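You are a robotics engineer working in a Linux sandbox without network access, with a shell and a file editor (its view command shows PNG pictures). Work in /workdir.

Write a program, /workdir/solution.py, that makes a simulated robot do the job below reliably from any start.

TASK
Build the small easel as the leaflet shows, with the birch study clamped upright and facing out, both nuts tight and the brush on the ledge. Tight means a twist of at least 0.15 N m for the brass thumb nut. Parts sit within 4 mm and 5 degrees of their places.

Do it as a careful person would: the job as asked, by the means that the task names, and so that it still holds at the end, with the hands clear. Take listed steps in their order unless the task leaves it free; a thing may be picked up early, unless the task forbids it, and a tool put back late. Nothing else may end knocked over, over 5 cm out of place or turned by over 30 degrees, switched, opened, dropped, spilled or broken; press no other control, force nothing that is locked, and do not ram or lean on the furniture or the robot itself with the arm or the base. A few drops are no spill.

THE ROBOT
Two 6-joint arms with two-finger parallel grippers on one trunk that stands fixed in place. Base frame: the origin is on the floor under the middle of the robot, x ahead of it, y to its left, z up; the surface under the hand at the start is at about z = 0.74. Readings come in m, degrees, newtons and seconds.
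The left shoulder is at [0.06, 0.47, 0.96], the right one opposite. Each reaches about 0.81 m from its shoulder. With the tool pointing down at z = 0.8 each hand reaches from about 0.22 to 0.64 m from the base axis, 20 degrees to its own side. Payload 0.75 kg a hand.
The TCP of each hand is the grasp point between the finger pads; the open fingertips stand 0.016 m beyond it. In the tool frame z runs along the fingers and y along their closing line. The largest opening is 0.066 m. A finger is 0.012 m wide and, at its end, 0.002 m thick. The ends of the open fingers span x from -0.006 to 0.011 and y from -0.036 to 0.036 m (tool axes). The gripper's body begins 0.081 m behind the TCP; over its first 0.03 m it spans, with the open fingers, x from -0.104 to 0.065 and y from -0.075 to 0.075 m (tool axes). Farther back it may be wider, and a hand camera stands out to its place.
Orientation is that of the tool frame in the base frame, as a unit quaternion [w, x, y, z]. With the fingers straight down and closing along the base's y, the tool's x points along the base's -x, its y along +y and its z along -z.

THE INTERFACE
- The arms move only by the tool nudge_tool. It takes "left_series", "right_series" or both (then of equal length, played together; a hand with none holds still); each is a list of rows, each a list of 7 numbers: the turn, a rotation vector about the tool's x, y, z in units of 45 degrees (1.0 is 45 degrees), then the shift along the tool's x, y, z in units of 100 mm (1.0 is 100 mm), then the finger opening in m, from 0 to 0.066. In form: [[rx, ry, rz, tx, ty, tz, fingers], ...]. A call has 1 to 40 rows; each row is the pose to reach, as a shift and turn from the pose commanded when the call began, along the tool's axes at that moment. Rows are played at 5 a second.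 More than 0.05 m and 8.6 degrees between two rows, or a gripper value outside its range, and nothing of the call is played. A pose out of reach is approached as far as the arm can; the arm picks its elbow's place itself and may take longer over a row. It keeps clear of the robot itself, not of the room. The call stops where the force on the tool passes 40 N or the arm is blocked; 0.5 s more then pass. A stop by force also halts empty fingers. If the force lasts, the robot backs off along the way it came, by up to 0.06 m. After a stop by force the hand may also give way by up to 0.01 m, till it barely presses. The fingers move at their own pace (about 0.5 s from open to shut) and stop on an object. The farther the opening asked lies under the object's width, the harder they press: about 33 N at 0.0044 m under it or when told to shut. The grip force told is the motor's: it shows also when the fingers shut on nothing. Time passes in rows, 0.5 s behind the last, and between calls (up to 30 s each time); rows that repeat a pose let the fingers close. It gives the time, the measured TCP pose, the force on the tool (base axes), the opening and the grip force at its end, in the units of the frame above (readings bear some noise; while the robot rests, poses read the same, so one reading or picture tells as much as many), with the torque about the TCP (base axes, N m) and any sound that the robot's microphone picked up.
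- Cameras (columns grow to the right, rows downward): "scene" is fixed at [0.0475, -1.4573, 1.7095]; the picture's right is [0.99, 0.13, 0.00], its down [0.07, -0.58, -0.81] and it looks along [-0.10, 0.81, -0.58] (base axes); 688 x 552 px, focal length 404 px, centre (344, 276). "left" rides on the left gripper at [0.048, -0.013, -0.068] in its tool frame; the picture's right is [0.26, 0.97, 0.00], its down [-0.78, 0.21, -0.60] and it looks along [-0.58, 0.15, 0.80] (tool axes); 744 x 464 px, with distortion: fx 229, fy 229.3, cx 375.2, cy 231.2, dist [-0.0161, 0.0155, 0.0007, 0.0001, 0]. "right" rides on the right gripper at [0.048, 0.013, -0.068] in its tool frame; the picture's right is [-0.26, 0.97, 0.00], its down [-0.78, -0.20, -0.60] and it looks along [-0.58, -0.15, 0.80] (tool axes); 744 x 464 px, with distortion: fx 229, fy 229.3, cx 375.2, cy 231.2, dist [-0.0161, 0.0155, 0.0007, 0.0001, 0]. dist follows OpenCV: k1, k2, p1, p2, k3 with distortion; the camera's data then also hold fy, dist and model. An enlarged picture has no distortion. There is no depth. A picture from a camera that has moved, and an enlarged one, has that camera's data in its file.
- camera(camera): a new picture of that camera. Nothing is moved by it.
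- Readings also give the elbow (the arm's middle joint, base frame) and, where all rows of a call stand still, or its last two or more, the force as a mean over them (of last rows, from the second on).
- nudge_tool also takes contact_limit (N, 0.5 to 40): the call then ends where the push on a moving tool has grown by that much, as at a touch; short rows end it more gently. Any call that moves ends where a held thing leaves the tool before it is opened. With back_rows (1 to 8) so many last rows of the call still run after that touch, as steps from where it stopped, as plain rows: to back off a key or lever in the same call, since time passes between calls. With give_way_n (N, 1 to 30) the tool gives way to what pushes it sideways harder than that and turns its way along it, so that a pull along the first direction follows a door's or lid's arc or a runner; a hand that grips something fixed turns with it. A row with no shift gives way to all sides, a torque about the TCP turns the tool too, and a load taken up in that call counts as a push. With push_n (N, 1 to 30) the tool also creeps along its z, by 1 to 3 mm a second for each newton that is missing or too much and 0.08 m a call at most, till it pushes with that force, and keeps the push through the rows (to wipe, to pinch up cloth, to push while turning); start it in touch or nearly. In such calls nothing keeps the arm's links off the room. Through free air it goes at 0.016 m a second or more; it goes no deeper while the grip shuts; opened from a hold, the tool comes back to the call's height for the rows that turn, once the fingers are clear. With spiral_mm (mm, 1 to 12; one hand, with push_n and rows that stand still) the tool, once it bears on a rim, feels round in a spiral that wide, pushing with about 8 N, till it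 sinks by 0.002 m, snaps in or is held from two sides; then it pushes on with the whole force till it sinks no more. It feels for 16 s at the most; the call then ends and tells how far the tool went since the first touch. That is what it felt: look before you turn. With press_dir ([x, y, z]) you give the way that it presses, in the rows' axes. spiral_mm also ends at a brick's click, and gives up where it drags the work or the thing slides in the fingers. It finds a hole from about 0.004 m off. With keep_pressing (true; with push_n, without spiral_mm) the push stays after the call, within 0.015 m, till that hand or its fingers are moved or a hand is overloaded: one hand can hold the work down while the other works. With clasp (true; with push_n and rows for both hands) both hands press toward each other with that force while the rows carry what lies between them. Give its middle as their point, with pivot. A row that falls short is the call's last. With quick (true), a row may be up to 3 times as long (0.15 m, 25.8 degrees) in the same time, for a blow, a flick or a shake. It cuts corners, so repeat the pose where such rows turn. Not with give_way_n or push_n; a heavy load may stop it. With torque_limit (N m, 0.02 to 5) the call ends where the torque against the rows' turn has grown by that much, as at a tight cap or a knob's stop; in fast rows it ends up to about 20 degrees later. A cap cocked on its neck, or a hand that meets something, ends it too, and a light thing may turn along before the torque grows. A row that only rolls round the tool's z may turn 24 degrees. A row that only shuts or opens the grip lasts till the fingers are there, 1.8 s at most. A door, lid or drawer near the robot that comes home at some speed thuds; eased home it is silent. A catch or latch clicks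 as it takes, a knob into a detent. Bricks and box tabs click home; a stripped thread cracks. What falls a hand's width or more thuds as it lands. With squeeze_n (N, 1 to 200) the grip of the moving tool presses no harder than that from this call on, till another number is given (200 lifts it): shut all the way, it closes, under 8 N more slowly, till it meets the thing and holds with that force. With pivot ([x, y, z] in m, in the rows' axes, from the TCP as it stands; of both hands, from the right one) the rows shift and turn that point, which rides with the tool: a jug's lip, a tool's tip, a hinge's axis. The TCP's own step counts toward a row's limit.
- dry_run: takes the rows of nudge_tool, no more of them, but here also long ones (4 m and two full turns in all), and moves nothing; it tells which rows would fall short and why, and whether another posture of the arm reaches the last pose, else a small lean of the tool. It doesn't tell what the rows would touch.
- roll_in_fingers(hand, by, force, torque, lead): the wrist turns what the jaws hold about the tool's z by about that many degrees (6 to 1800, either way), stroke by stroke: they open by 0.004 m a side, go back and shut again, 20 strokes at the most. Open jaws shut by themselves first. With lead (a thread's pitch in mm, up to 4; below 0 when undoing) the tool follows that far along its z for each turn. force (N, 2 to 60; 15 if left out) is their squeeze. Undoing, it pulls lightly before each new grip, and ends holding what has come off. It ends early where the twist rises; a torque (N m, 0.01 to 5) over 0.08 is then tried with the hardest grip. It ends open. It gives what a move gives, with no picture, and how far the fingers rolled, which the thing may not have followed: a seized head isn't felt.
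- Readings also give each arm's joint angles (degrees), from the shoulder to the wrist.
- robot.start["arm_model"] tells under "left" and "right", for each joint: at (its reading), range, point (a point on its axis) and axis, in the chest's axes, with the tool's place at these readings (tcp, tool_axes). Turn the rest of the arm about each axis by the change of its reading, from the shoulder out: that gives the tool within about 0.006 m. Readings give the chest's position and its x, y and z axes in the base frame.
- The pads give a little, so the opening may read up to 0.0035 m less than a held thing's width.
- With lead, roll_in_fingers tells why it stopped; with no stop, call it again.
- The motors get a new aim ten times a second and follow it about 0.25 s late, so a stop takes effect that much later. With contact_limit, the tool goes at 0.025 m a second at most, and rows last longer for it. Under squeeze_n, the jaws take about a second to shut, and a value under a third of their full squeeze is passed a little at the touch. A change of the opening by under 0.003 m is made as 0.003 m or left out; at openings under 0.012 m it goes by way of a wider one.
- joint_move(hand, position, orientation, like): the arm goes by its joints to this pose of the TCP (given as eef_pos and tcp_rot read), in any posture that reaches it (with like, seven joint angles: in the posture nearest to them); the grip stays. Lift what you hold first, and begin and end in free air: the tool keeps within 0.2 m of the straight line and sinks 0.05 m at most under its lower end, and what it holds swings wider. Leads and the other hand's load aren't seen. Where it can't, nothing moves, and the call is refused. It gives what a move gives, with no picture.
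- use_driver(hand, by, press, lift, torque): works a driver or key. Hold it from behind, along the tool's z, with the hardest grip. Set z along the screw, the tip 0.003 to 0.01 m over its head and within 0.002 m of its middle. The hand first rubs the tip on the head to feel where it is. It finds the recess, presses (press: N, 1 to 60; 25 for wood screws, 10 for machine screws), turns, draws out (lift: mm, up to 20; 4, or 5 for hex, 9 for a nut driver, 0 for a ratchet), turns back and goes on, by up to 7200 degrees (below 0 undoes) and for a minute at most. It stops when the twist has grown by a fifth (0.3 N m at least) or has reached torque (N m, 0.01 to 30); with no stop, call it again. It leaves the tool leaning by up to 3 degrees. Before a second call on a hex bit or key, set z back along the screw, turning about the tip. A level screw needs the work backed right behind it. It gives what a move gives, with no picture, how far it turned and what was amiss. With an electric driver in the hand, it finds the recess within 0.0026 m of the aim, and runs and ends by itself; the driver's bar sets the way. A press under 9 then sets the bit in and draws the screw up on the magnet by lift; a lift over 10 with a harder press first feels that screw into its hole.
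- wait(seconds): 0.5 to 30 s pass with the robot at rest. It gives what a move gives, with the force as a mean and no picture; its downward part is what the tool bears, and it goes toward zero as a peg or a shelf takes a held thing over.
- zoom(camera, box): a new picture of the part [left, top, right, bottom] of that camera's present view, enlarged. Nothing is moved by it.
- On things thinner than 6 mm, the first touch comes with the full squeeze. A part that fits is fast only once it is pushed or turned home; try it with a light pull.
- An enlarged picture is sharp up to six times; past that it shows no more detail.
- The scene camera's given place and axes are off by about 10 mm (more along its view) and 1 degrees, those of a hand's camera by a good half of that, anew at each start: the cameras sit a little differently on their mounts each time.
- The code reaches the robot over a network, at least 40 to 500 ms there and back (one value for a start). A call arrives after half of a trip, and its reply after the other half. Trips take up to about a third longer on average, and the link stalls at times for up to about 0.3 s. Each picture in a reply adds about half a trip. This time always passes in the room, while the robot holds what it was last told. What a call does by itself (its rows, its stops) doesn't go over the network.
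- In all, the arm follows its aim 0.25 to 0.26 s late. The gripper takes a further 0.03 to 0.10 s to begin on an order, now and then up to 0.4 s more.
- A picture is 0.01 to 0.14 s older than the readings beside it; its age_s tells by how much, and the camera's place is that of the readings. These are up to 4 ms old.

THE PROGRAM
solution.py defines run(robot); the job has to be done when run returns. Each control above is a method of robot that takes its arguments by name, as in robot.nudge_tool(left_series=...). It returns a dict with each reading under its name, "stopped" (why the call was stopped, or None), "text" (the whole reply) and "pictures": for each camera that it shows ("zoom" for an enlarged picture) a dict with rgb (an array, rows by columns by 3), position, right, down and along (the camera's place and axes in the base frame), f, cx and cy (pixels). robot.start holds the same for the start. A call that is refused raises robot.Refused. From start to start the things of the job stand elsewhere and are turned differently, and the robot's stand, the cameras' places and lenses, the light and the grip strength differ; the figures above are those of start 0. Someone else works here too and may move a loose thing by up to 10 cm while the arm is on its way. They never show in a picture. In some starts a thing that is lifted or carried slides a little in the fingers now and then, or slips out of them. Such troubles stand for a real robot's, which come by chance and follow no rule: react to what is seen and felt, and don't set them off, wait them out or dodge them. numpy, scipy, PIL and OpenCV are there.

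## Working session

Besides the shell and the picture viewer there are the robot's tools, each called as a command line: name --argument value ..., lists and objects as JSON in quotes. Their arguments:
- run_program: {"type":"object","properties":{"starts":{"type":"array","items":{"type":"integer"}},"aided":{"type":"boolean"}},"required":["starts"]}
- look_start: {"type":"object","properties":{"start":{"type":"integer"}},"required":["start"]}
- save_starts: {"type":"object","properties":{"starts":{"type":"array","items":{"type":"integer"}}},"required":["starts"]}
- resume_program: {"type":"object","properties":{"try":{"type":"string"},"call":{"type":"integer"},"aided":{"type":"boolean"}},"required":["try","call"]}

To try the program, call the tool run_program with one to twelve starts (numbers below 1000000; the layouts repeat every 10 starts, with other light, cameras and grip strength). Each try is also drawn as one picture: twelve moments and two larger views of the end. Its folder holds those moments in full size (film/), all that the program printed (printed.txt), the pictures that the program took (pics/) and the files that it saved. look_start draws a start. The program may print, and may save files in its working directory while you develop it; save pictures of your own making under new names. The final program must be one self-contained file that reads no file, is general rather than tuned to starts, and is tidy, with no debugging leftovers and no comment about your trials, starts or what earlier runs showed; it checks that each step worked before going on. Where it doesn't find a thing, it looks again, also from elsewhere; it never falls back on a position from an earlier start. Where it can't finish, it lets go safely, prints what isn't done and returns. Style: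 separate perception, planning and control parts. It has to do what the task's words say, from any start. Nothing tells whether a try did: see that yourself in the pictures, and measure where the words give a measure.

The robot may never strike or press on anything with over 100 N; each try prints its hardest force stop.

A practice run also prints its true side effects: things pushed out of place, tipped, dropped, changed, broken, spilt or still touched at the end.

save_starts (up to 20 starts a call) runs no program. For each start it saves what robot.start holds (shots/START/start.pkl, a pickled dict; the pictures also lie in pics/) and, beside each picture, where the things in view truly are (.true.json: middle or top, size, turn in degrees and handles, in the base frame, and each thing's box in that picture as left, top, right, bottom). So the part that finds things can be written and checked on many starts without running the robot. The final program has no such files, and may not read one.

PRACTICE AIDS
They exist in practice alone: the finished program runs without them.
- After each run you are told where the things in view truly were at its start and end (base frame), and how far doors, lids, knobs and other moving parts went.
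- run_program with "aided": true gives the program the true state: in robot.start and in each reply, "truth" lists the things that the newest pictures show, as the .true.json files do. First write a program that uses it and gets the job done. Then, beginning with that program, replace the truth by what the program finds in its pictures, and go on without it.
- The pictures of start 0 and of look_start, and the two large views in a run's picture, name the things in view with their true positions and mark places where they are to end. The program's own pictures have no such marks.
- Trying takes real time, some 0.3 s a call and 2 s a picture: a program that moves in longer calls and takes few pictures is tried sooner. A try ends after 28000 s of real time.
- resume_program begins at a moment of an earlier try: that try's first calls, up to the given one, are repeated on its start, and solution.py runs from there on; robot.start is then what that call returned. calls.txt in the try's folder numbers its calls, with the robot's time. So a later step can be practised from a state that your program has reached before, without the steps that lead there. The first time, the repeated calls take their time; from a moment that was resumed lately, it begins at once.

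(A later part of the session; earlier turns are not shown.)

```bash
cd /workdir; cat src/g_*.py src/h_*.py
```

```text
# ============================================================================
# PERCEPTION 3: searching a picture for a part that lies about
# ============================================================================

CELL = 0.0025
Zone = collections.namedtuple("Zone", "corner mask")


def silhouette(picture, solids, stride=4):
    """The pixels behind which one of some solids (camera axes) lies."""
    columns, rows = (np.arange(0, size, stride) + (stride - 1) / 2 for size in picture.size)
    rays = (np.stack(np.meshgrid(columns, rows), axis=-1).reshape(-1, 2) - picture.centre) / picture.f
    mask = hidden(np.c_[rays, np.ones(len(rays))], solids).reshape(len(rows), -1).astype(np.uint8)
    mask = cv2.resize(cv2.dilate(mask, np.ones((3, 3), np.uint8)), None, fx=stride, fy=stride, interpolation=cv2.INTER_NEAREST)
    return mask[:picture.size[1], :picture.size[0]].astype(bool)


def evidence_of(picture, name, explained):
    """How far each pixel speaks for the part's colour. Hidden and explained pixels say little."""
    material = shape_of(name).material
    if material == "any":
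        value = 1 - picture.looks_like("board", picture.rgb)
    else:
        value = picture.looks_like(material, picture.rgb)
    if material not in ("any", "teal"):
        warmth, greenness = picture.hues(picture.rgb)
        light = ramp(greenness / np.maximum(warmth, 0.1), -0.08, 0.06)
        value = value * (1 - 0.7 * light if material == "dark wood" else 0.3 + 0.7 * light)
    value = np.maximum(value, 0.3 * picture.looks_like("robot", picture.rgb))
    return np.where(explained, 0.15, value).astype(np.float32)


def from_above(picture, camera, image, zone, height):
    """An image as it would lie on a level plane over a zone: rows run along y and columns along x."""
    to_camera, size = inv(camera) @ shift(*zone.corner, height), zone.mask.shape[::-1]
    lens = np.array([[picture.f, 0, picture.centre[0]], [0, picture.f, picture.centre[1]], [0, 0, 1]])
    mapping = lens @ to_camera[:3, [0, 1, 3]] @ np.diag([CELL, CELL, 1])
    image = cv2.GaussianBlur(image, (0, 0), max(0.5, 0.4 * CELL * picture.f / abs(camera[2, 3] - height)))
    plane = cv2.warpPerspective(image, mapping, size, flags=cv2.INTER_LINEAR | cv2.WARP_INVERSE_MAP, borderValue=0.15)
    columns, rows = np.meshgrid(*map(np.arange, size))
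    seen = (mapping[2, 0] * columns + mapping[2, 1] * rows + mapping[2, 2] > 0.02) & zone.mask
    return np.where(seen, plane, 0.15).astype(np.float32)


@functools.lru_cache(maxsize=None)
def footprint(part, way, yaw):
    """A template that rewards the footprint of a lying part and punishes a band round it."""
    shape, fine = SHAPES[part], 3
    half = int(np.linalg.norm(shape.size) / 2 / CELL) + 6
    inside = np.zeros((fine * (2 * half + 1),) * 2, np.uint8)
    if part == "nut":
        cv2.circle(inside, (len(inside) // 2,) * 2, int(0.45 * shape.size[0] / CELL * fine), 1, -1)
    else:
        coloured = shape.corners[:-1] if part == "brush" else shape.corners
        for corners in apply(laid(part, rz(yaw) @ WAYS_TO_LIE[part][way]), coloured):
            cv2.fillConvexPoly(inside, cv2.convexHull(np.rint(corners[:, :2] / CELL * fine + len(inside) // 2).astype(np.int32)), 1)
    away = cv2.distanceTransform(1 - inside, cv2.DIST_L2, 3) * CELL / fine
    band = (away > 0.004) & (away < 0.011)
    template = (inside / inside.sum() - 0.7 * band / band.sum()).astype(np.float32)
    return cv2.resize(template, (2 * half + 1,) * 2, interpolation=cv2.INTER_AREA) * fine ** 2


def candidates(picture, camera, name, explained, ways, zone):
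    """Poses in the room at which the part may lie, in one of its first few ways. The best come first."""
    part, evidence, found = kind(name), evidence_of(picture, name, explained), []
    count = 1 if part == "nut" else 4 * int(max(9, 90 * SHAPES[part].size.max()))
    for number, way in enumerate(WAYS_TO_LIE[part][:ways]):
        raised = 0.006 * (part == "brush")
        height = 2 * (middle_of(part, laid(part, way))[2] - BOARD_TOP)
        low, high = (from_above(picture, camera, evidence, zone, BOARD_TOP + raised + share * height) for share in (0.2, 0.6))
        plane, peaks = np.minimum(low, high), []
        for yaw in np.arange(count) * 360 / count:
            score = cv2.filter2D(plane, -1, footprint(part, number, yaw), borderType=cv2.BORDER_CONSTANT)
            for _ in range(3):
                _, best, _, cell = cv2.minMaxLoc(score)
                peaks.append((best, yaw, zone.corner + CELL * np.array(cell)))
                cv2.circle(score, cell, 10, 0, -1)
        kept = []
        for best, yaw, spot in sorted(peaks, key=lambda peak: -peak[0]):
            if best > 0.42 and all(np.linalg.norm(spot - other) > 0.04 or abs(wrap(yaw - turned)) > 50 for _, turned, other in kept):
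                kept.append((best, yaw, spot))
        found += [(best, shift(z=raised) @ laid(part, rz(yaw) @ way, *spot)) for best, yaw, spot in kept]
    return [place for _, place in sorted(found, key=lambda entry: -entry[0])]


def zone_over(board, margin):
    """The search cells on a board's pose and up to margin round it."""
    half = np.abs(board[:2, :2]) @ (BOARD_HALF + margin)
    cells = np.stack(np.meshgrid(*(np.arange(-size, size, CELL) for size in half)), axis=-1)
    return Zone(board[:2, 3] - half, np.all(np.abs(cells @ board[:2, :2]) < BOARD_HALF + margin, axis=-1))


def leaning_nuts(place):
    """A nut that rolled off the board's edge may lean any way."""
    middle = middle_of("nut", place)
    turns = [rz(yaw) @ ry(tilt) for tilt in (30, 55, 80, 105, 130) for yaw in range(0, 360, 30)] + [rx(180)]
    return [pose(rotation, middle - 0.003 * EZ) @ shift(*-SHAPES["nut"].centre) for rotation in turns]


def flat_near(name, place):
    """The nearest pose in which the part lies flat on the board."""
    up = place[2, :3]
    axis = place[:3, np.abs(up).argmax()] * np.sign(up[np.abs(up).argmax()])
    level = turn(unit(np.cross(axis, EZ)) * angle_between(axis, EZ)) @ place
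    return laid(name, level, *middle_of(name, place)[:2])


# ============================================================================
# PERCEPTION 4: looking through the hands' cameras
# ============================================================================

FAIR, GOOD = 0.55, 0.76


class Eyes:
    """Takes pictures, and brings what they show into the tracker."""

    def __init__(self, robot, tracker):
        self.robot, self.tracker = robot, tracker
        self.lens = {side: Picture(robot.start["pictures"][side]) for side in SIDES}
        self.tint = {side: np.zeros(2) for side in SIDES}

    def picture(self, side, points=None):
        """A picture that is enlarged on some points of the room, or the whole view."""
        lens = self.lens[side]
        middle, half = lens.size / 2, lens.size / 2
        if points is not None:
            seen = apply(inv(self.tracker.place(side + " camera")), np.reshape(points, (-1, 3)))
            pixels = np.clip(lens.project(seen), 0, lens.size)
            low, high = pixels.min(axis=0) - 8, pixels.max(axis=0) + 8
            half = half * np.clip(((high - low) / lens.size).max(), 1 / 6, 1)
            middle = np.clip((low + high) / 2, half, lens.size - half)
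        reply = self.robot.zoom(camera=side, box=[int(round(v)) for v in np.r_[middle - half, middle + half]])
        return Picture(reply["pictures"]["zoom"], self.tint[side])

    def bodies(self, side, without=()):
        """All that can hide a part from a camera: shapes and their poses in the camera's axes."""
        tracker, bodies = self.tracker, []
        for name in tracker.parts():
            if name not in without:
                bodies.append((shape_of(name), tracker.place(name)))
        for arm in (side, OTHER[side]):
            bodies.append((finger_shadows(round(1000 * tracker.opening[arm])), tracker.place(arm)))
        frames = tracker.linkage(OTHER[side]).frames(tracker.angles(OTHER[side]))
        bodies += [(HANDS[OTHER[side]], frames[6]), (LINKS[1], frames[1]), (LINKS[2], frames[2])]
        back = inv(tracker.place(side + " camera"))
        return [(shape, back @ place) for shape, place in bodies]

    def shadows(self, side, name):
        return [solid for shape, place in self.bodies(side, (name,)) for solid in shape.solids_at(place, 0.0003)]

    def calibrate(self, side):
        """Learns how the camera is mounted from the ends of its own fingers."""
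        tracker, camera = self.tracker, side + " camera"
        tips = finger_tips(tracker.opening[side])
        picture = self.picture(side, apply(tracker.place(side), tips.corners * [1.5, 1.25, 1]))
        fit = fit_shape(picture, tips, *tracker.belief(camera, side))
        if fit and fit.quality > GOOD:
            tracker.take(camera, side, fit)
            return True
        return False

    def balance(self, side, picture):
        """Takes the board's colour as grey from now on."""
        grid = np.stack(np.meshgrid(*(np.linspace(-0.9, 0.9, 30) * half for half in BOARD_HALF), [0]), axis=-1).reshape(-1, 3)
        points = apply(self.tracker.belief(side + " camera", "board")[0], grid)
        points = points[(points[:, 2] > 0.05) & picture.contains(picture.project(points), 2)]
        points = points[~hidden(points, self.shadows(side, "board"))]
        if len(points) > 100:
            self.tint[side] = picture.tint = picture.tint + np.median(picture.hues(picture.sample(picture.project(points)[None])[0]), axis=1)

    def fit(self, side, picture, name, slack=np.zeros((6, 6))):
        prior, covariance = self.tracker.belief(side + " camera", name)
        return fit_shape(picture, shape_of(name), prior, covariance + slack, self.shadows(side, name))

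    def slacks(self, name):
        """How far a part may have got from where it was: left alone, after a touch, and after a slip or a push."""
        shape, tracker = shape_of(name), self.tracker
        parent = tracker.parent[name]
        if parent in SIDES:
            carry = adjoint(inv(tracker.local[name]) @ shift(*PINCH))
            widths = (0.1, 0.1), ((1.2, 0.2, 1.2), (0.6, 2, 0.6)), ((5, 1, 5), (3, 9, 3))
            return [carry @ spread(*width) @ carry.T for width in widths]
        if parent == "base":
            widths = (0.02, 0.02), (0.3, 0.3), (3, 3)
        elif name in ("base", "board"):
            widths = (0, 0), ((0.5, 0.5, 0), (0, 0, 0.2)), ((7, 7, 0), (0, 0, 4))
        else:
            widths = (0.02, 0.02), ((1.5, 1.5, 0.1), (0.1, 0.1, 1)), ((8, 8, 3), (5, 5, 8))
        return [shape.spread(*width, inv(tracker.place(name))) for width in widths]

    def measure(self, side, picture, name, touched=False):
        """Refines a part's pose. Gives the Fit, or None where too little of the part is in view."""
        slacks = self.slacks(name)
        best, used = self.fit(side, picture, name, slacks[touched]), slacks[touched]
        if best is None or best.count < 12:
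            return None
        if best.quality < (GOOD if touched else FAIR):
            wide = self.fit(side, picture, name, slacks[2])
            if wide and wide.quality > best.quality + 0.1 and wide.count > 0.6 * best.count:
                best, used = wide, slacks[2]
        if best.quality > FAIR:
            self.tracker.loosen(name, used)
            self.tracker.take(side + " camera", name, best)
        return best

    def look(self, side, names, points, touched=()):
        """Measures the base and the named parts in a new picture of some points. Gives the parts that it showed."""
        picture = self.picture(side, points)
        fits = {name: self.measure(side, picture, name, name in touched) for name in dict.fromkeys(["base", *names])}
        return {name for name, fit in fits.items() if fit and fit.quality > FAIR}

    def whole(self, name, grow=0.008):
        """Points of the room that enclose a part."""
        shape = shape_of(name)
        corners = shape.corners.reshape(-1, 3)
        return apply(self.tracker.place(name), corners + np.sign(corners - shape.centre) * grow)

    def rest(self, name):
        """Tells the tracker that a part lies flat, where it seems to and is well on the board."""
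        tracker = self.tracker
        place = tracker.place(name)
        flat, middle = flat_near(name, place), middle_of(name, place)
        inside = name in ("base", "board") or np.all(np.abs(apply(inv(tracker.place("board")), middle)[:2]) < BOARD_HALF - 0.03)
        rise = abs(middle_of(name, flat)[2] - middle[2])
        if name != "brush" and inside and (name == "base" or apart(flat, place)[1] < 6 and rise < 0.005):
            axes = pose(inv(flat), shape_of(name).centre)
            tracker.assume("room", name, flat, spread((200, 200, 0.25), (0.12, 0.12, 200)), axes)

    def shown(self, side, covered, points):
        """Which points (camera axes) are in the camera's whole view, and not at a covered pixel."""
        pixels = self.lens[side].project(points)
        inside = self.lens[side].contains(pixels, 12) & (points[..., 2] > 0.02)
        columns, rows = np.moveaxis(pixels * inside[..., None], -1, 0).astype(int)
        return inside & ~covered[rows, columns]

    def identify(self, side, name, guesses, least):
        """Enlarges the spot of some guesses (poses in the room) and enters the one that fits, if any does."""
        tracker, shape, camera = self.tracker, shape_of(name), side + " camera"
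        reach = np.array(list(itertools.product((-0.014, 0.014), repeat=3)))
        picture = self.picture(side, apply(guesses[0], shape.corners).reshape(-1, 1, 3) + reach)
        back, others = inv(tracker.place(camera)), self.shadows(side, name)
        doubt = shape.spread(8 if name == "base" else 3.5, 3 if shape.size.max() > 0.1 else 8)
        enough = FAIR + (0.07 if kind(name) == "nut" else 0.17)

        def best_of(places):
            fits = [fit_shape(picture, shape, back @ place, doubt, others) for place in places]
            whole = [fit for fit in fits if fit and fit.count > (least - 0.25) * len(Outline(picture, shape, fit.place))]
            return max(whole, key=lambda fit: fit.quality, default=None)

        fit = best_of(guesses)
        if kind(name) == "nut" and not (fit and fit.quality > enough):
            fit = best_of(guesses + leaning_nuts(guesses[0]))
        if not (fit and fit.quality > enough):
            return False
        tracker.add(name, "room", tracker.place(camera) @ fit.place, shape.spread(40, 10))
        tracker.take(camera, name, fit)
        self.rest(name)
        return True

    def search(self, side, picture, name, covered, thorough):
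        """Looks for a part anywhere in the whole view: lying in its usual way or, if thorough, in any.
        Gives the poses at which it may lie but does not show well enough."""
        tracker, camera, hints = self.tracker, self.tracker.place(side + " camera"), []
        solids = [solid for part in tracker.parts() if part != "board"
                  for solid in shape_of(part).solids_at(tracker.belief(side + " camera", part)[0])]
        if tracker.knows("board") and name not in STANDS:
            solids += FITTINGS.solids_at(tracker.belief(side + " camera", "board")[0])
        zone = zone_over(tracker.place("board"), 0.12 if thorough else 0.03) if tracker.knows("board") else zone_over(IN_FRONT, 0.1)
        explained = covered | silhouette(picture, solids)
        guesses = candidates(picture, camera, name, explained, 4 if thorough else 1, zone)
        if name in STANDS:
            guesses = [tracker.place("board") @ stand for stand in STANDS[name]] + (guesses if thorough or name != "study" else [])
        least = 0.6 if name == "base" else 0.75 if thorough else 0.9
        for _ in range(4 if thorough else 2):
            near = [np.linalg.norm(middle_of(name, guess)[:2] - middle_of(name, guesses[0])[:2]) < 0.04 for guess in guesses]
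            if guesses and self.shown(side, covered, apply(inv(camera) @ guesses[0], shape_of(name).point)).mean() < least:
                hints.append(guesses[0])
            elif guesses and self.identify(side, name, list(itertools.compress(guesses, near))[:8], least):
                return []
            guesses = [guess for guess, tried in zip(guesses, near) if not tried]
        return hints[:1]

    def covered(self, side, own=False):
        """The pixels of the whole view that the robot covers, or only the camera's own hand."""
        bodies = self.bodies(side, self.tracker.parts())[:1 if own else None]
        return silhouette(self.lens[side], [solid for shape, place in bodies for solid in shape.solids_at(place)])

    def survey(self, side, wanted, thorough=False):
        """Measures all known parts in the whole view and searches it for the wanted ones.
        Gives points of the room that deserve a better look."""
        tracker, picture, hints = self.tracker, self.picture(side), []
        covered = self.covered(side)[:picture.size[1], :picture.size[0]]
        if not tracker.knows("base"):
            hints = [apply(place, SHAPES["base"].point) for place in self.search(side, picture, "base", covered, False)]
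        if not tracker.knows("base"):
            return hints
        if not tracker.knows("board"):
            tracker.add("board", "room", tracker.place("base") @ BOARD_FROM_BASE, spread((12, 12, 0.05), (0.02, 0.02, 2)))
        self.balance(side, picture)
        for name in ["base", "board"] + [name for name in tracker.children("room") if name not in ("base", "board")]:
            self.measure(side, picture, name)
        for name in wanted:
            if not tracker.knows(name):
                hints += [apply(place, shape_of(name).point) for place in self.search(side, picture, name, covered, thorough)]
        return hints
```

```bash
cd /workdir; cat src/i_*.py src/j_*.py
```

```text
# ============================================================================
# PLANNING 1: keeping clear of things. A body is a shape with its pose.
# ============================================================================

PATH_GAP, WORK_GAP, FAR = 0.014, 0.0015, 0.045
LEVERS = np.array([0.6, 0.6, 0.45, 0.2, 0.25, 0.15]) * np.pi / 180
ROBOT_AND_TABLE = solid_boxes(
    ((-400, 200), span(620), (-260, -120)), ((-100, 50), span(80), (-120, 1100)), ((200, 1500), span(1500), (-320, -220)),
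    *(((-40, 150), span(90, y), (-120, -75)) for y in (470, -470)))
BEYOND_BOARD = solid_boxes(
    ((230, 600), span(900), (-11, 110)), ((280, 600), span(900), (100, 300)),
    *((span(250), span(300, y), (-11, 55)) for y in (730, -730)))


def separation(frames, halves, other_frames, other_halves):
    """For pairs of boxes a lower bound of their distance; below zero where they overlap."""
    back = np.swapaxes(frames[..., :3, :3], -1, -2)
    turned = back @ other_frames[..., :3, :3]
    offset = (back @ (other_frames[..., :3, 3:] - frames[..., :3, 3:]))
    size, mine, theirs = np.abs(turned), halves[..., :, None], other_halves[..., None, :]
    own_faces = np.abs(offset) - mine - (size * theirs).sum(axis=-1, keepdims=True)
    other_faces = np.abs((turned * offset).sum(axis=-2, keepdims=True)) - theirs - (size * mine).sum(axis=-2, keepdims=True)
    a, b = [1, 2, 0], [2, 0, 1]
    edges = np.abs(offset[..., b, :] * turned[..., a, :] - offset[..., a, :] * turned[..., b, :])
    edges -= mine[..., a, :] * size[..., b, :] + mine[..., b, :] * size[..., a, :]
    edges -= theirs[..., a] * size[..., b] + theirs[..., b] * size[..., a]
    edges = np.where(size < 0.999, edges / np.sqrt(np.maximum(1 - size ** 2, 1e-4)), -1)
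    return np.maximum.reduce([part.max(axis=(-1, -2)) for part in (own_faces, other_faces, edges)])


class Obstacles:
    """The blocks of some bodies that stand still."""

    def __init__(self, bodies):
        self.frames = np.concatenate([place @ shape.frames for shape, place in bodies])
        self.halves = np.concatenate([shape.halves for shape, _ in bodies])
        self.low, self.high = self.bounds(self.frames, self.halves)

    @staticmethod
    def bounds(frames, halves):
        extent = (np.abs(frames[..., :3, :3]) * halves[..., None, :]).sum(axis=-1)
        return frames[..., :3, 3] - extent, frames[..., :3, 3] + extent

    def gaps(self, frames, halves, far=FAR):
        """For each row of moving blocks, the least distance to an obstacle, up to far."""
        low, high = self.bounds(frames, halves)
        low, high, result = low - far, high + far, np.full(len(frames), far)
        row, fixed = np.nonzero(np.all((low.min(axis=1)[:, None] < self.high) & (high.max(axis=1)[:, None] > self.low), axis=-1))
        pair, block = np.nonzero(np.all((low[row] < self.high[fixed, None]) & (high[row] > self.low[fixed, None]), axis=-1))
        row, fixed = row[pair], fixed[pair]
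        np.minimum.at(result, row, separation(frames[row, block], halves[block], self.frames[fixed], self.halves[fixed]))
        return result

    def gaps_of(self, shape, places, far=FAR):
        return self.gaps(places[:, None] @ shape.frames, shape.halves, far)

    def hand_gaps(self, side, tools, openings, far=FAR):
        """The least distance of a hand for each of its poses."""
        hand, fingers = HANDS[side], finger_blocks(0)
        slid = np.tile(fingers.frames, (len(tools), 1, 1, 1))
        slid[..., 1, 3] += np.sign(fingers.frames[:, 1, 3]) * np.reshape(openings, (-1, 1)) / 2
        frames = np.concatenate([tools[:, None] @ hand.frames, tools[:, None] @ slid], axis=1)
        return self.gaps(frames, np.vstack([hand.halves + 0.003, fingers.halves]), far)


def arm_bodies(linkage, side, angles, opening):
    frames = linkage.frames(angles)
    return [(LINKS[1], frames[1]), (LINKS[2], frames[2]), (HANDS[side], frames[6]), (finger_blocks(round(1000 * opening)), frames[6])]


class Space:
    """The room that one arm has among some bodies. Its load is a shape with its pose in the tool's axes."""

    def __init__(self, linkage, side, bodies, load=None):
        self.linkage, self.side, self.load, self.obstacles = linkage, side, load, Obstacles(bodies)

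    def gaps(self, angles, openings, far=FAR):
        """The least distance of the arm and its load for each posture."""
        openings, result = np.broadcast_to(openings, len(angles)), [np.zeros(0)]
        for start in range(0, len(angles), 200):
            frames, around = self.linkage.frames(angles[start:start + 200]), self.obstacles
            links = np.concatenate([frames[:, k, None] @ shape.frames for k, shape in LINKS.items()], axis=1)
            sizes = np.vstack([shape.halves for shape in LINKS.values()])
            gaps = [around.hand_gaps(self.side, frames[:, 6], openings[start:start + 200], far), around.gaps(links, sizes + 0.008, far)]
            outer, outer_sizes = HANDS[self.side].frames[-1:], HANDS[self.side].halves[-1:]
            if self.load:
                shape, place = self.load
                gaps.append(around.gaps_of(shape, frames[:, 6] @ place, far))
                outer, outer_sizes = np.vstack([outer, place @ shape.frames]), np.vstack([outer_sizes, shape.halves + 0.012])
            own = separation((frames[:, 6, None] @ outer)[:, :, None], outer_sizes[:, None], links[:, None], sizes[None])
            result.append(np.minimum.reduce(gaps + [own.min(axis=(1, 2)) + 0.008]))
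        return np.concatenate(result)

    def cost_along(self, lines, openings, most=3000):
        """The cost of moving the tool along each line of poses: infinite where it cannot."""
        angles = self.linkage.solve(lines)
        cost = strain(angles).max(axis=1)
        cost[np.nan_to_num(np.abs(np.diff(angles, axis=1))).max(axis=(1, 2)) > 25] = np.inf
        cost[np.argsort(cost)[most:]] = np.inf
        least, openings = np.full(len(lines), 0.01), np.broadcast_to(openings, len(lines))
        for k in range(lines.shape[1]):
            alive = np.flatnonzero(np.isfinite(cost) & (least > WORK_GAP))
            least[alive] = np.minimum(least[alive], self.gaps(angles[alive, k], openings[alive], 0.01))
        return np.where(least > WORK_GAP, cost + 0.002 / np.maximum(least, WORK_GAP) - 0.2, np.inf)

    def route(self, start, goal, opening):
        """Closely spaced postures from start to goal with their gaps, or None."""
        ends = np.array([start, goal])
        end_gaps = self.gaps(ends, opening)

        def leg(a, b):
            path = np.linspace(a, b, 2 + int(np.abs(b - a) @ LEVERS / 0.014))
            needed = (end_gaps - 0.001 + 0.12 * (np.abs(path[:, None] - ends) @ LEVERS)).min(axis=1)
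            gaps = self.gaps(path, opening)
            return (path, gaps) if np.all(gaps > np.minimum(needed, PATH_GAP)) else None

        legs, rng = [leg(start, goal)], np.random.default_rng(0)
        for width in (0.6, 1, 1.5, 2.2):
            if all(legs):
                break
            nodes = start + (goal - start) * np.clip(rng.uniform(-0.4, 1.4, (200, 1)), 0, 1)
            nodes += rng.normal((0, -8, 0, 0, 0, 0), (10, 12, 14, 20, 18, 20), (200, 6)) * width * rng.uniform(0.2, 1, (200, 1))
            nodes = np.clip(nodes, LOWEST, HIGHEST)
            legs = self.search(np.vstack([ends, nodes[self.gaps(nodes, opening) > PATH_GAP + 0.006]]), leg)
        return tuple(np.concatenate(part) for part in zip(*legs)) if all(legs) else None

    @staticmethod
    def search(nodes, leg):
        """The shortest chain of free legs from the first node to the second."""
        lengths = np.linalg.norm((nodes[:, None] - nodes) * LEVERS, axis=-1)
        lengths, tried = lengths + 0.3 * lengths ** 2 + 0.02, {}
        while len(tried) < 120:
            before, chain = dijkstra(lengths, indices=1, return_predecessors=True)[1], [0]
            while chain[-1] > 1 or len(chain) == 1:
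                chain.append(before[chain[-1]])
            if chain[-1] < 0:
                break
            pairs = list(zip(chain, chain[1:]))
            for a, b in pairs:
                if (a, b) not in tried:
                    tried[a, b] = leg(nodes[a], nodes[b])
                if not tried[a, b]:
                    lengths[a, b] = lengths[b, a] = 0
                    break
            else:
                return [tried[pair] for pair in pairs]
        return [None]


# ============================================================================
# PLANNING 2: where each part goes, and the ways to hold it
# ============================================================================

# seats: poses in the sockets' axes. gates: the heights over its seat at which the part meets a hole or a post.
# tips: where along its y it does so. leeway: how far off they may be. drop: the height at which it is let go.
# alike: turns that leave it the same. mass: in kilograms.
Fitting = collections.namedtuple("Fitting", "seats gates tips leeway drop alike mass")
HALF_TURNS, BOTH_POSTS = [np.eye(4), rz(180)], (POST_GAP, -POST_GAP)
FITTINGS_OF = {
    "upright": Fitting([shift(0, y, -SOCKET_DEPTH) for y in BOTH_POSTS], [SOCKET_DEPTH], [0], 0.002, 0, HALF_TURNS, 0.04),
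    "ledge": Fitting([np.eye(4)], [0.201, 0.175], BOTH_POSTS, 0.0028, 0, [np.eye(4)], 0.11),
    "mast": Fitting([shift(z=-SOCKET_DEPTH)], [SOCKET_DEPTH + 0.0135], [0], 0.0028, 0, HALF_TURNS, 0.05),
    "study": Fitting([shift(-0.0148, 0, 0.0135)], [0.007], BOTH_POSTS, 0.0016, 0, [np.eye(4)], 0.1),
    "clamp": Fitting([shift(z=0.1385)], [0.0815], [0], 0.0028, 0, HALF_TURNS, 0.035),
    "rail": Fitting([shift(z=0.175)], [0.045, 0.026], BOTH_POSTS, 0.0018, 0, HALF_TURNS, 0.045),
    "nut": Fitting([shift(0, y, 0.189) for y in BOTH_POSTS], [0.012], [0], 0.0014, 0, [rz(a) for a in range(0, 360, 15)], 0.05),
    "brush": Fitting([shift(-0.0322, 0, 0.0189)], [0.008], BOTH_POSTS, 0.003, 0.007, [ry(a) for a in range(0, 360, 15)], 0.01),
}
STAND_OFF, LIFT, HOVER = 0.05, 0.05, 0.025


class Grasps:
    """Poses of the tool in a part's axes, the part's width between the fingers, and a cost for each."""

    def __init__(self, poses, widths, costs):
        self.poses, self.widths, self.costs = np.array(poses), np.array(widths), np.array(costs)
        self.openings = np.minimum(self.widths + 0.013, FULLY_OPEN)

    def __len__(self):
        return len(self.poses)

    def __getitem__(self, index):
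        index = np.atleast_1d(index)
        return Grasps(self.poses[index], self.widths[index], self.costs[index])

    def best(self, costs, count):
        """The cheapest, at these further costs."""
        total = self.costs + costs
        order = np.argsort(total, kind="stable")[:min(count, np.isfinite(total).sum())]
        return Grasps(self.poses[order], self.widths[order], total[order])


def pinches(closing, width, points, step=15, cost=0.0, skews=(0,), pinch=PINCH):
    """Grasps from all round a closing line, either way up. Width and points are in millimetres."""
    across = unit(np.cross(closing, EX if abs(closing[2]) > 0.9 else EZ))
    first = pose(np.c_[across, closing, np.cross(across, closing)], (0, 0, 0))
    return [(shift(*np.array(point) / 1000) @ first @ ry(angle) @ rx(slant) @ flip @ shift(*-pinch), width / 1000, cost + (slant / 9) ** 2)
            for point in points for angle in np.arange(0, 360, step) for slant in skews for flip in HALF_TURNS]


def grasp_table(part):
    if part in ("upright", "mast"):
        points = [(0, 0, z) for z in range(45, 200 if part == "upright" else 240, 20)]
        return pinches(EX, 16, points) + pinches(EY, 18, points)
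    if part == "ledge":
        return (pinches(EX, 58, [(-13.85, y, 7.5) for y in (0, 35, -35, 70, -70, 90, -90, 96, -96)], 7.5)
                + pinches(EZ, 20.5, [(-30, 0, 10.25)], cost=1) + pinches(EZ, 13.5, [(6, 35, 6.75), (6, -35, 6.75)], cost=1))
    if part == "study":
        points = [(0, y, z) for y in (-83.5, 83.5) for z in (63, 90, 113)] + [(0, y, 110) for y in (-35, 0, 35)]
        return pinches(EX, 12, points, 10, skews=(0, 6, -6, 12, -12))
    if part == "clamp":
        return pinches(EY, 50, [(0, 0, 9)], 7.5) + pinches(EX, 56, [(0, 0, 9)], 7.5, cost=0.3)
    if part == "rail":
        return (pinches(EX, 30, [(0, y, 7.5) for y in (0, 25, -25, 50, -50, 78, -78)], 10)
                + pinches(EZ, 14, [(0, 35, 7), (0, -35, 7)], cost=1))
    if part == "nut":
        return [grasp for a in range(0, 180, 15) for grasp in pinches(rz(a)[:3, 0], 24.2, [(0, 0, 8)], pinch=PINCH * EZ)]
    if part == "brush":
        return [grasp for a in range(0, 180, 15) for grasp in pinches(ry(a)[:3, 0], 10.6, [(0, 0, 0)])]
    return pinches(EY, 24, [(x, -107, 17) for x in range(-78, 50, 12)], 10)


@functools.lru_cache(maxsize=None)
def grasps_of(part):
    """The grasps in which the open hand clears the part. Their cost is the twist of its weight on the fingers."""
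    grasps, itself = Grasps(*zip(*grasp_table(part))), Obstacles([(SHAPES[part], np.eye(4))])
    gaps = [itself.hand_gaps(side, grasps.poses @ shift(z=-back), grasps.openings, 0.003) for side, back in zip(SIDES, (0, 0.025))]
    levers = apply_each(inv(grasps.poses), SHAPES[part].centre) - PINCH
    twist = np.hypot(levers[:, 0], levers[:, 2]) * 9.8 * (FITTINGS_OF[part].mass if part in FITTINGS_OF else 0.6)
    return grasps.best(np.where(np.min(gaps, axis=0) > 0.001, twist / 0.06, np.inf), len(grasps))


def coaxial(grasps):
    """Which grasps hold a nut straight from above, so that the tool's roll turns it."""
    return (grasps.poses[:, 2, 2] < -np.cos(np.radians(8))) & (np.linalg.norm(grasps.poses[:, :2, 3], axis=1) < 0.004)


def lines_of(places, grasps, lift):
    """For each place and grasp the tool's poses: from the top of the lift down to the grasp, and back from it."""
    tools = places[None, :, None] @ grasps.poses[:, None, None]
    count = 1 + int(np.ceil(np.linalg.norm(lift) / 0.025))
    raised = np.array([shift(*lift * share) for share in np.linspace(1, 0, count)]) @ tools
    backed = tools @ np.array([shift(z=-STAND_OFF * share) for share in (0.5, 1)])
    return np.concatenate([raised, backed], axis=2)
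```

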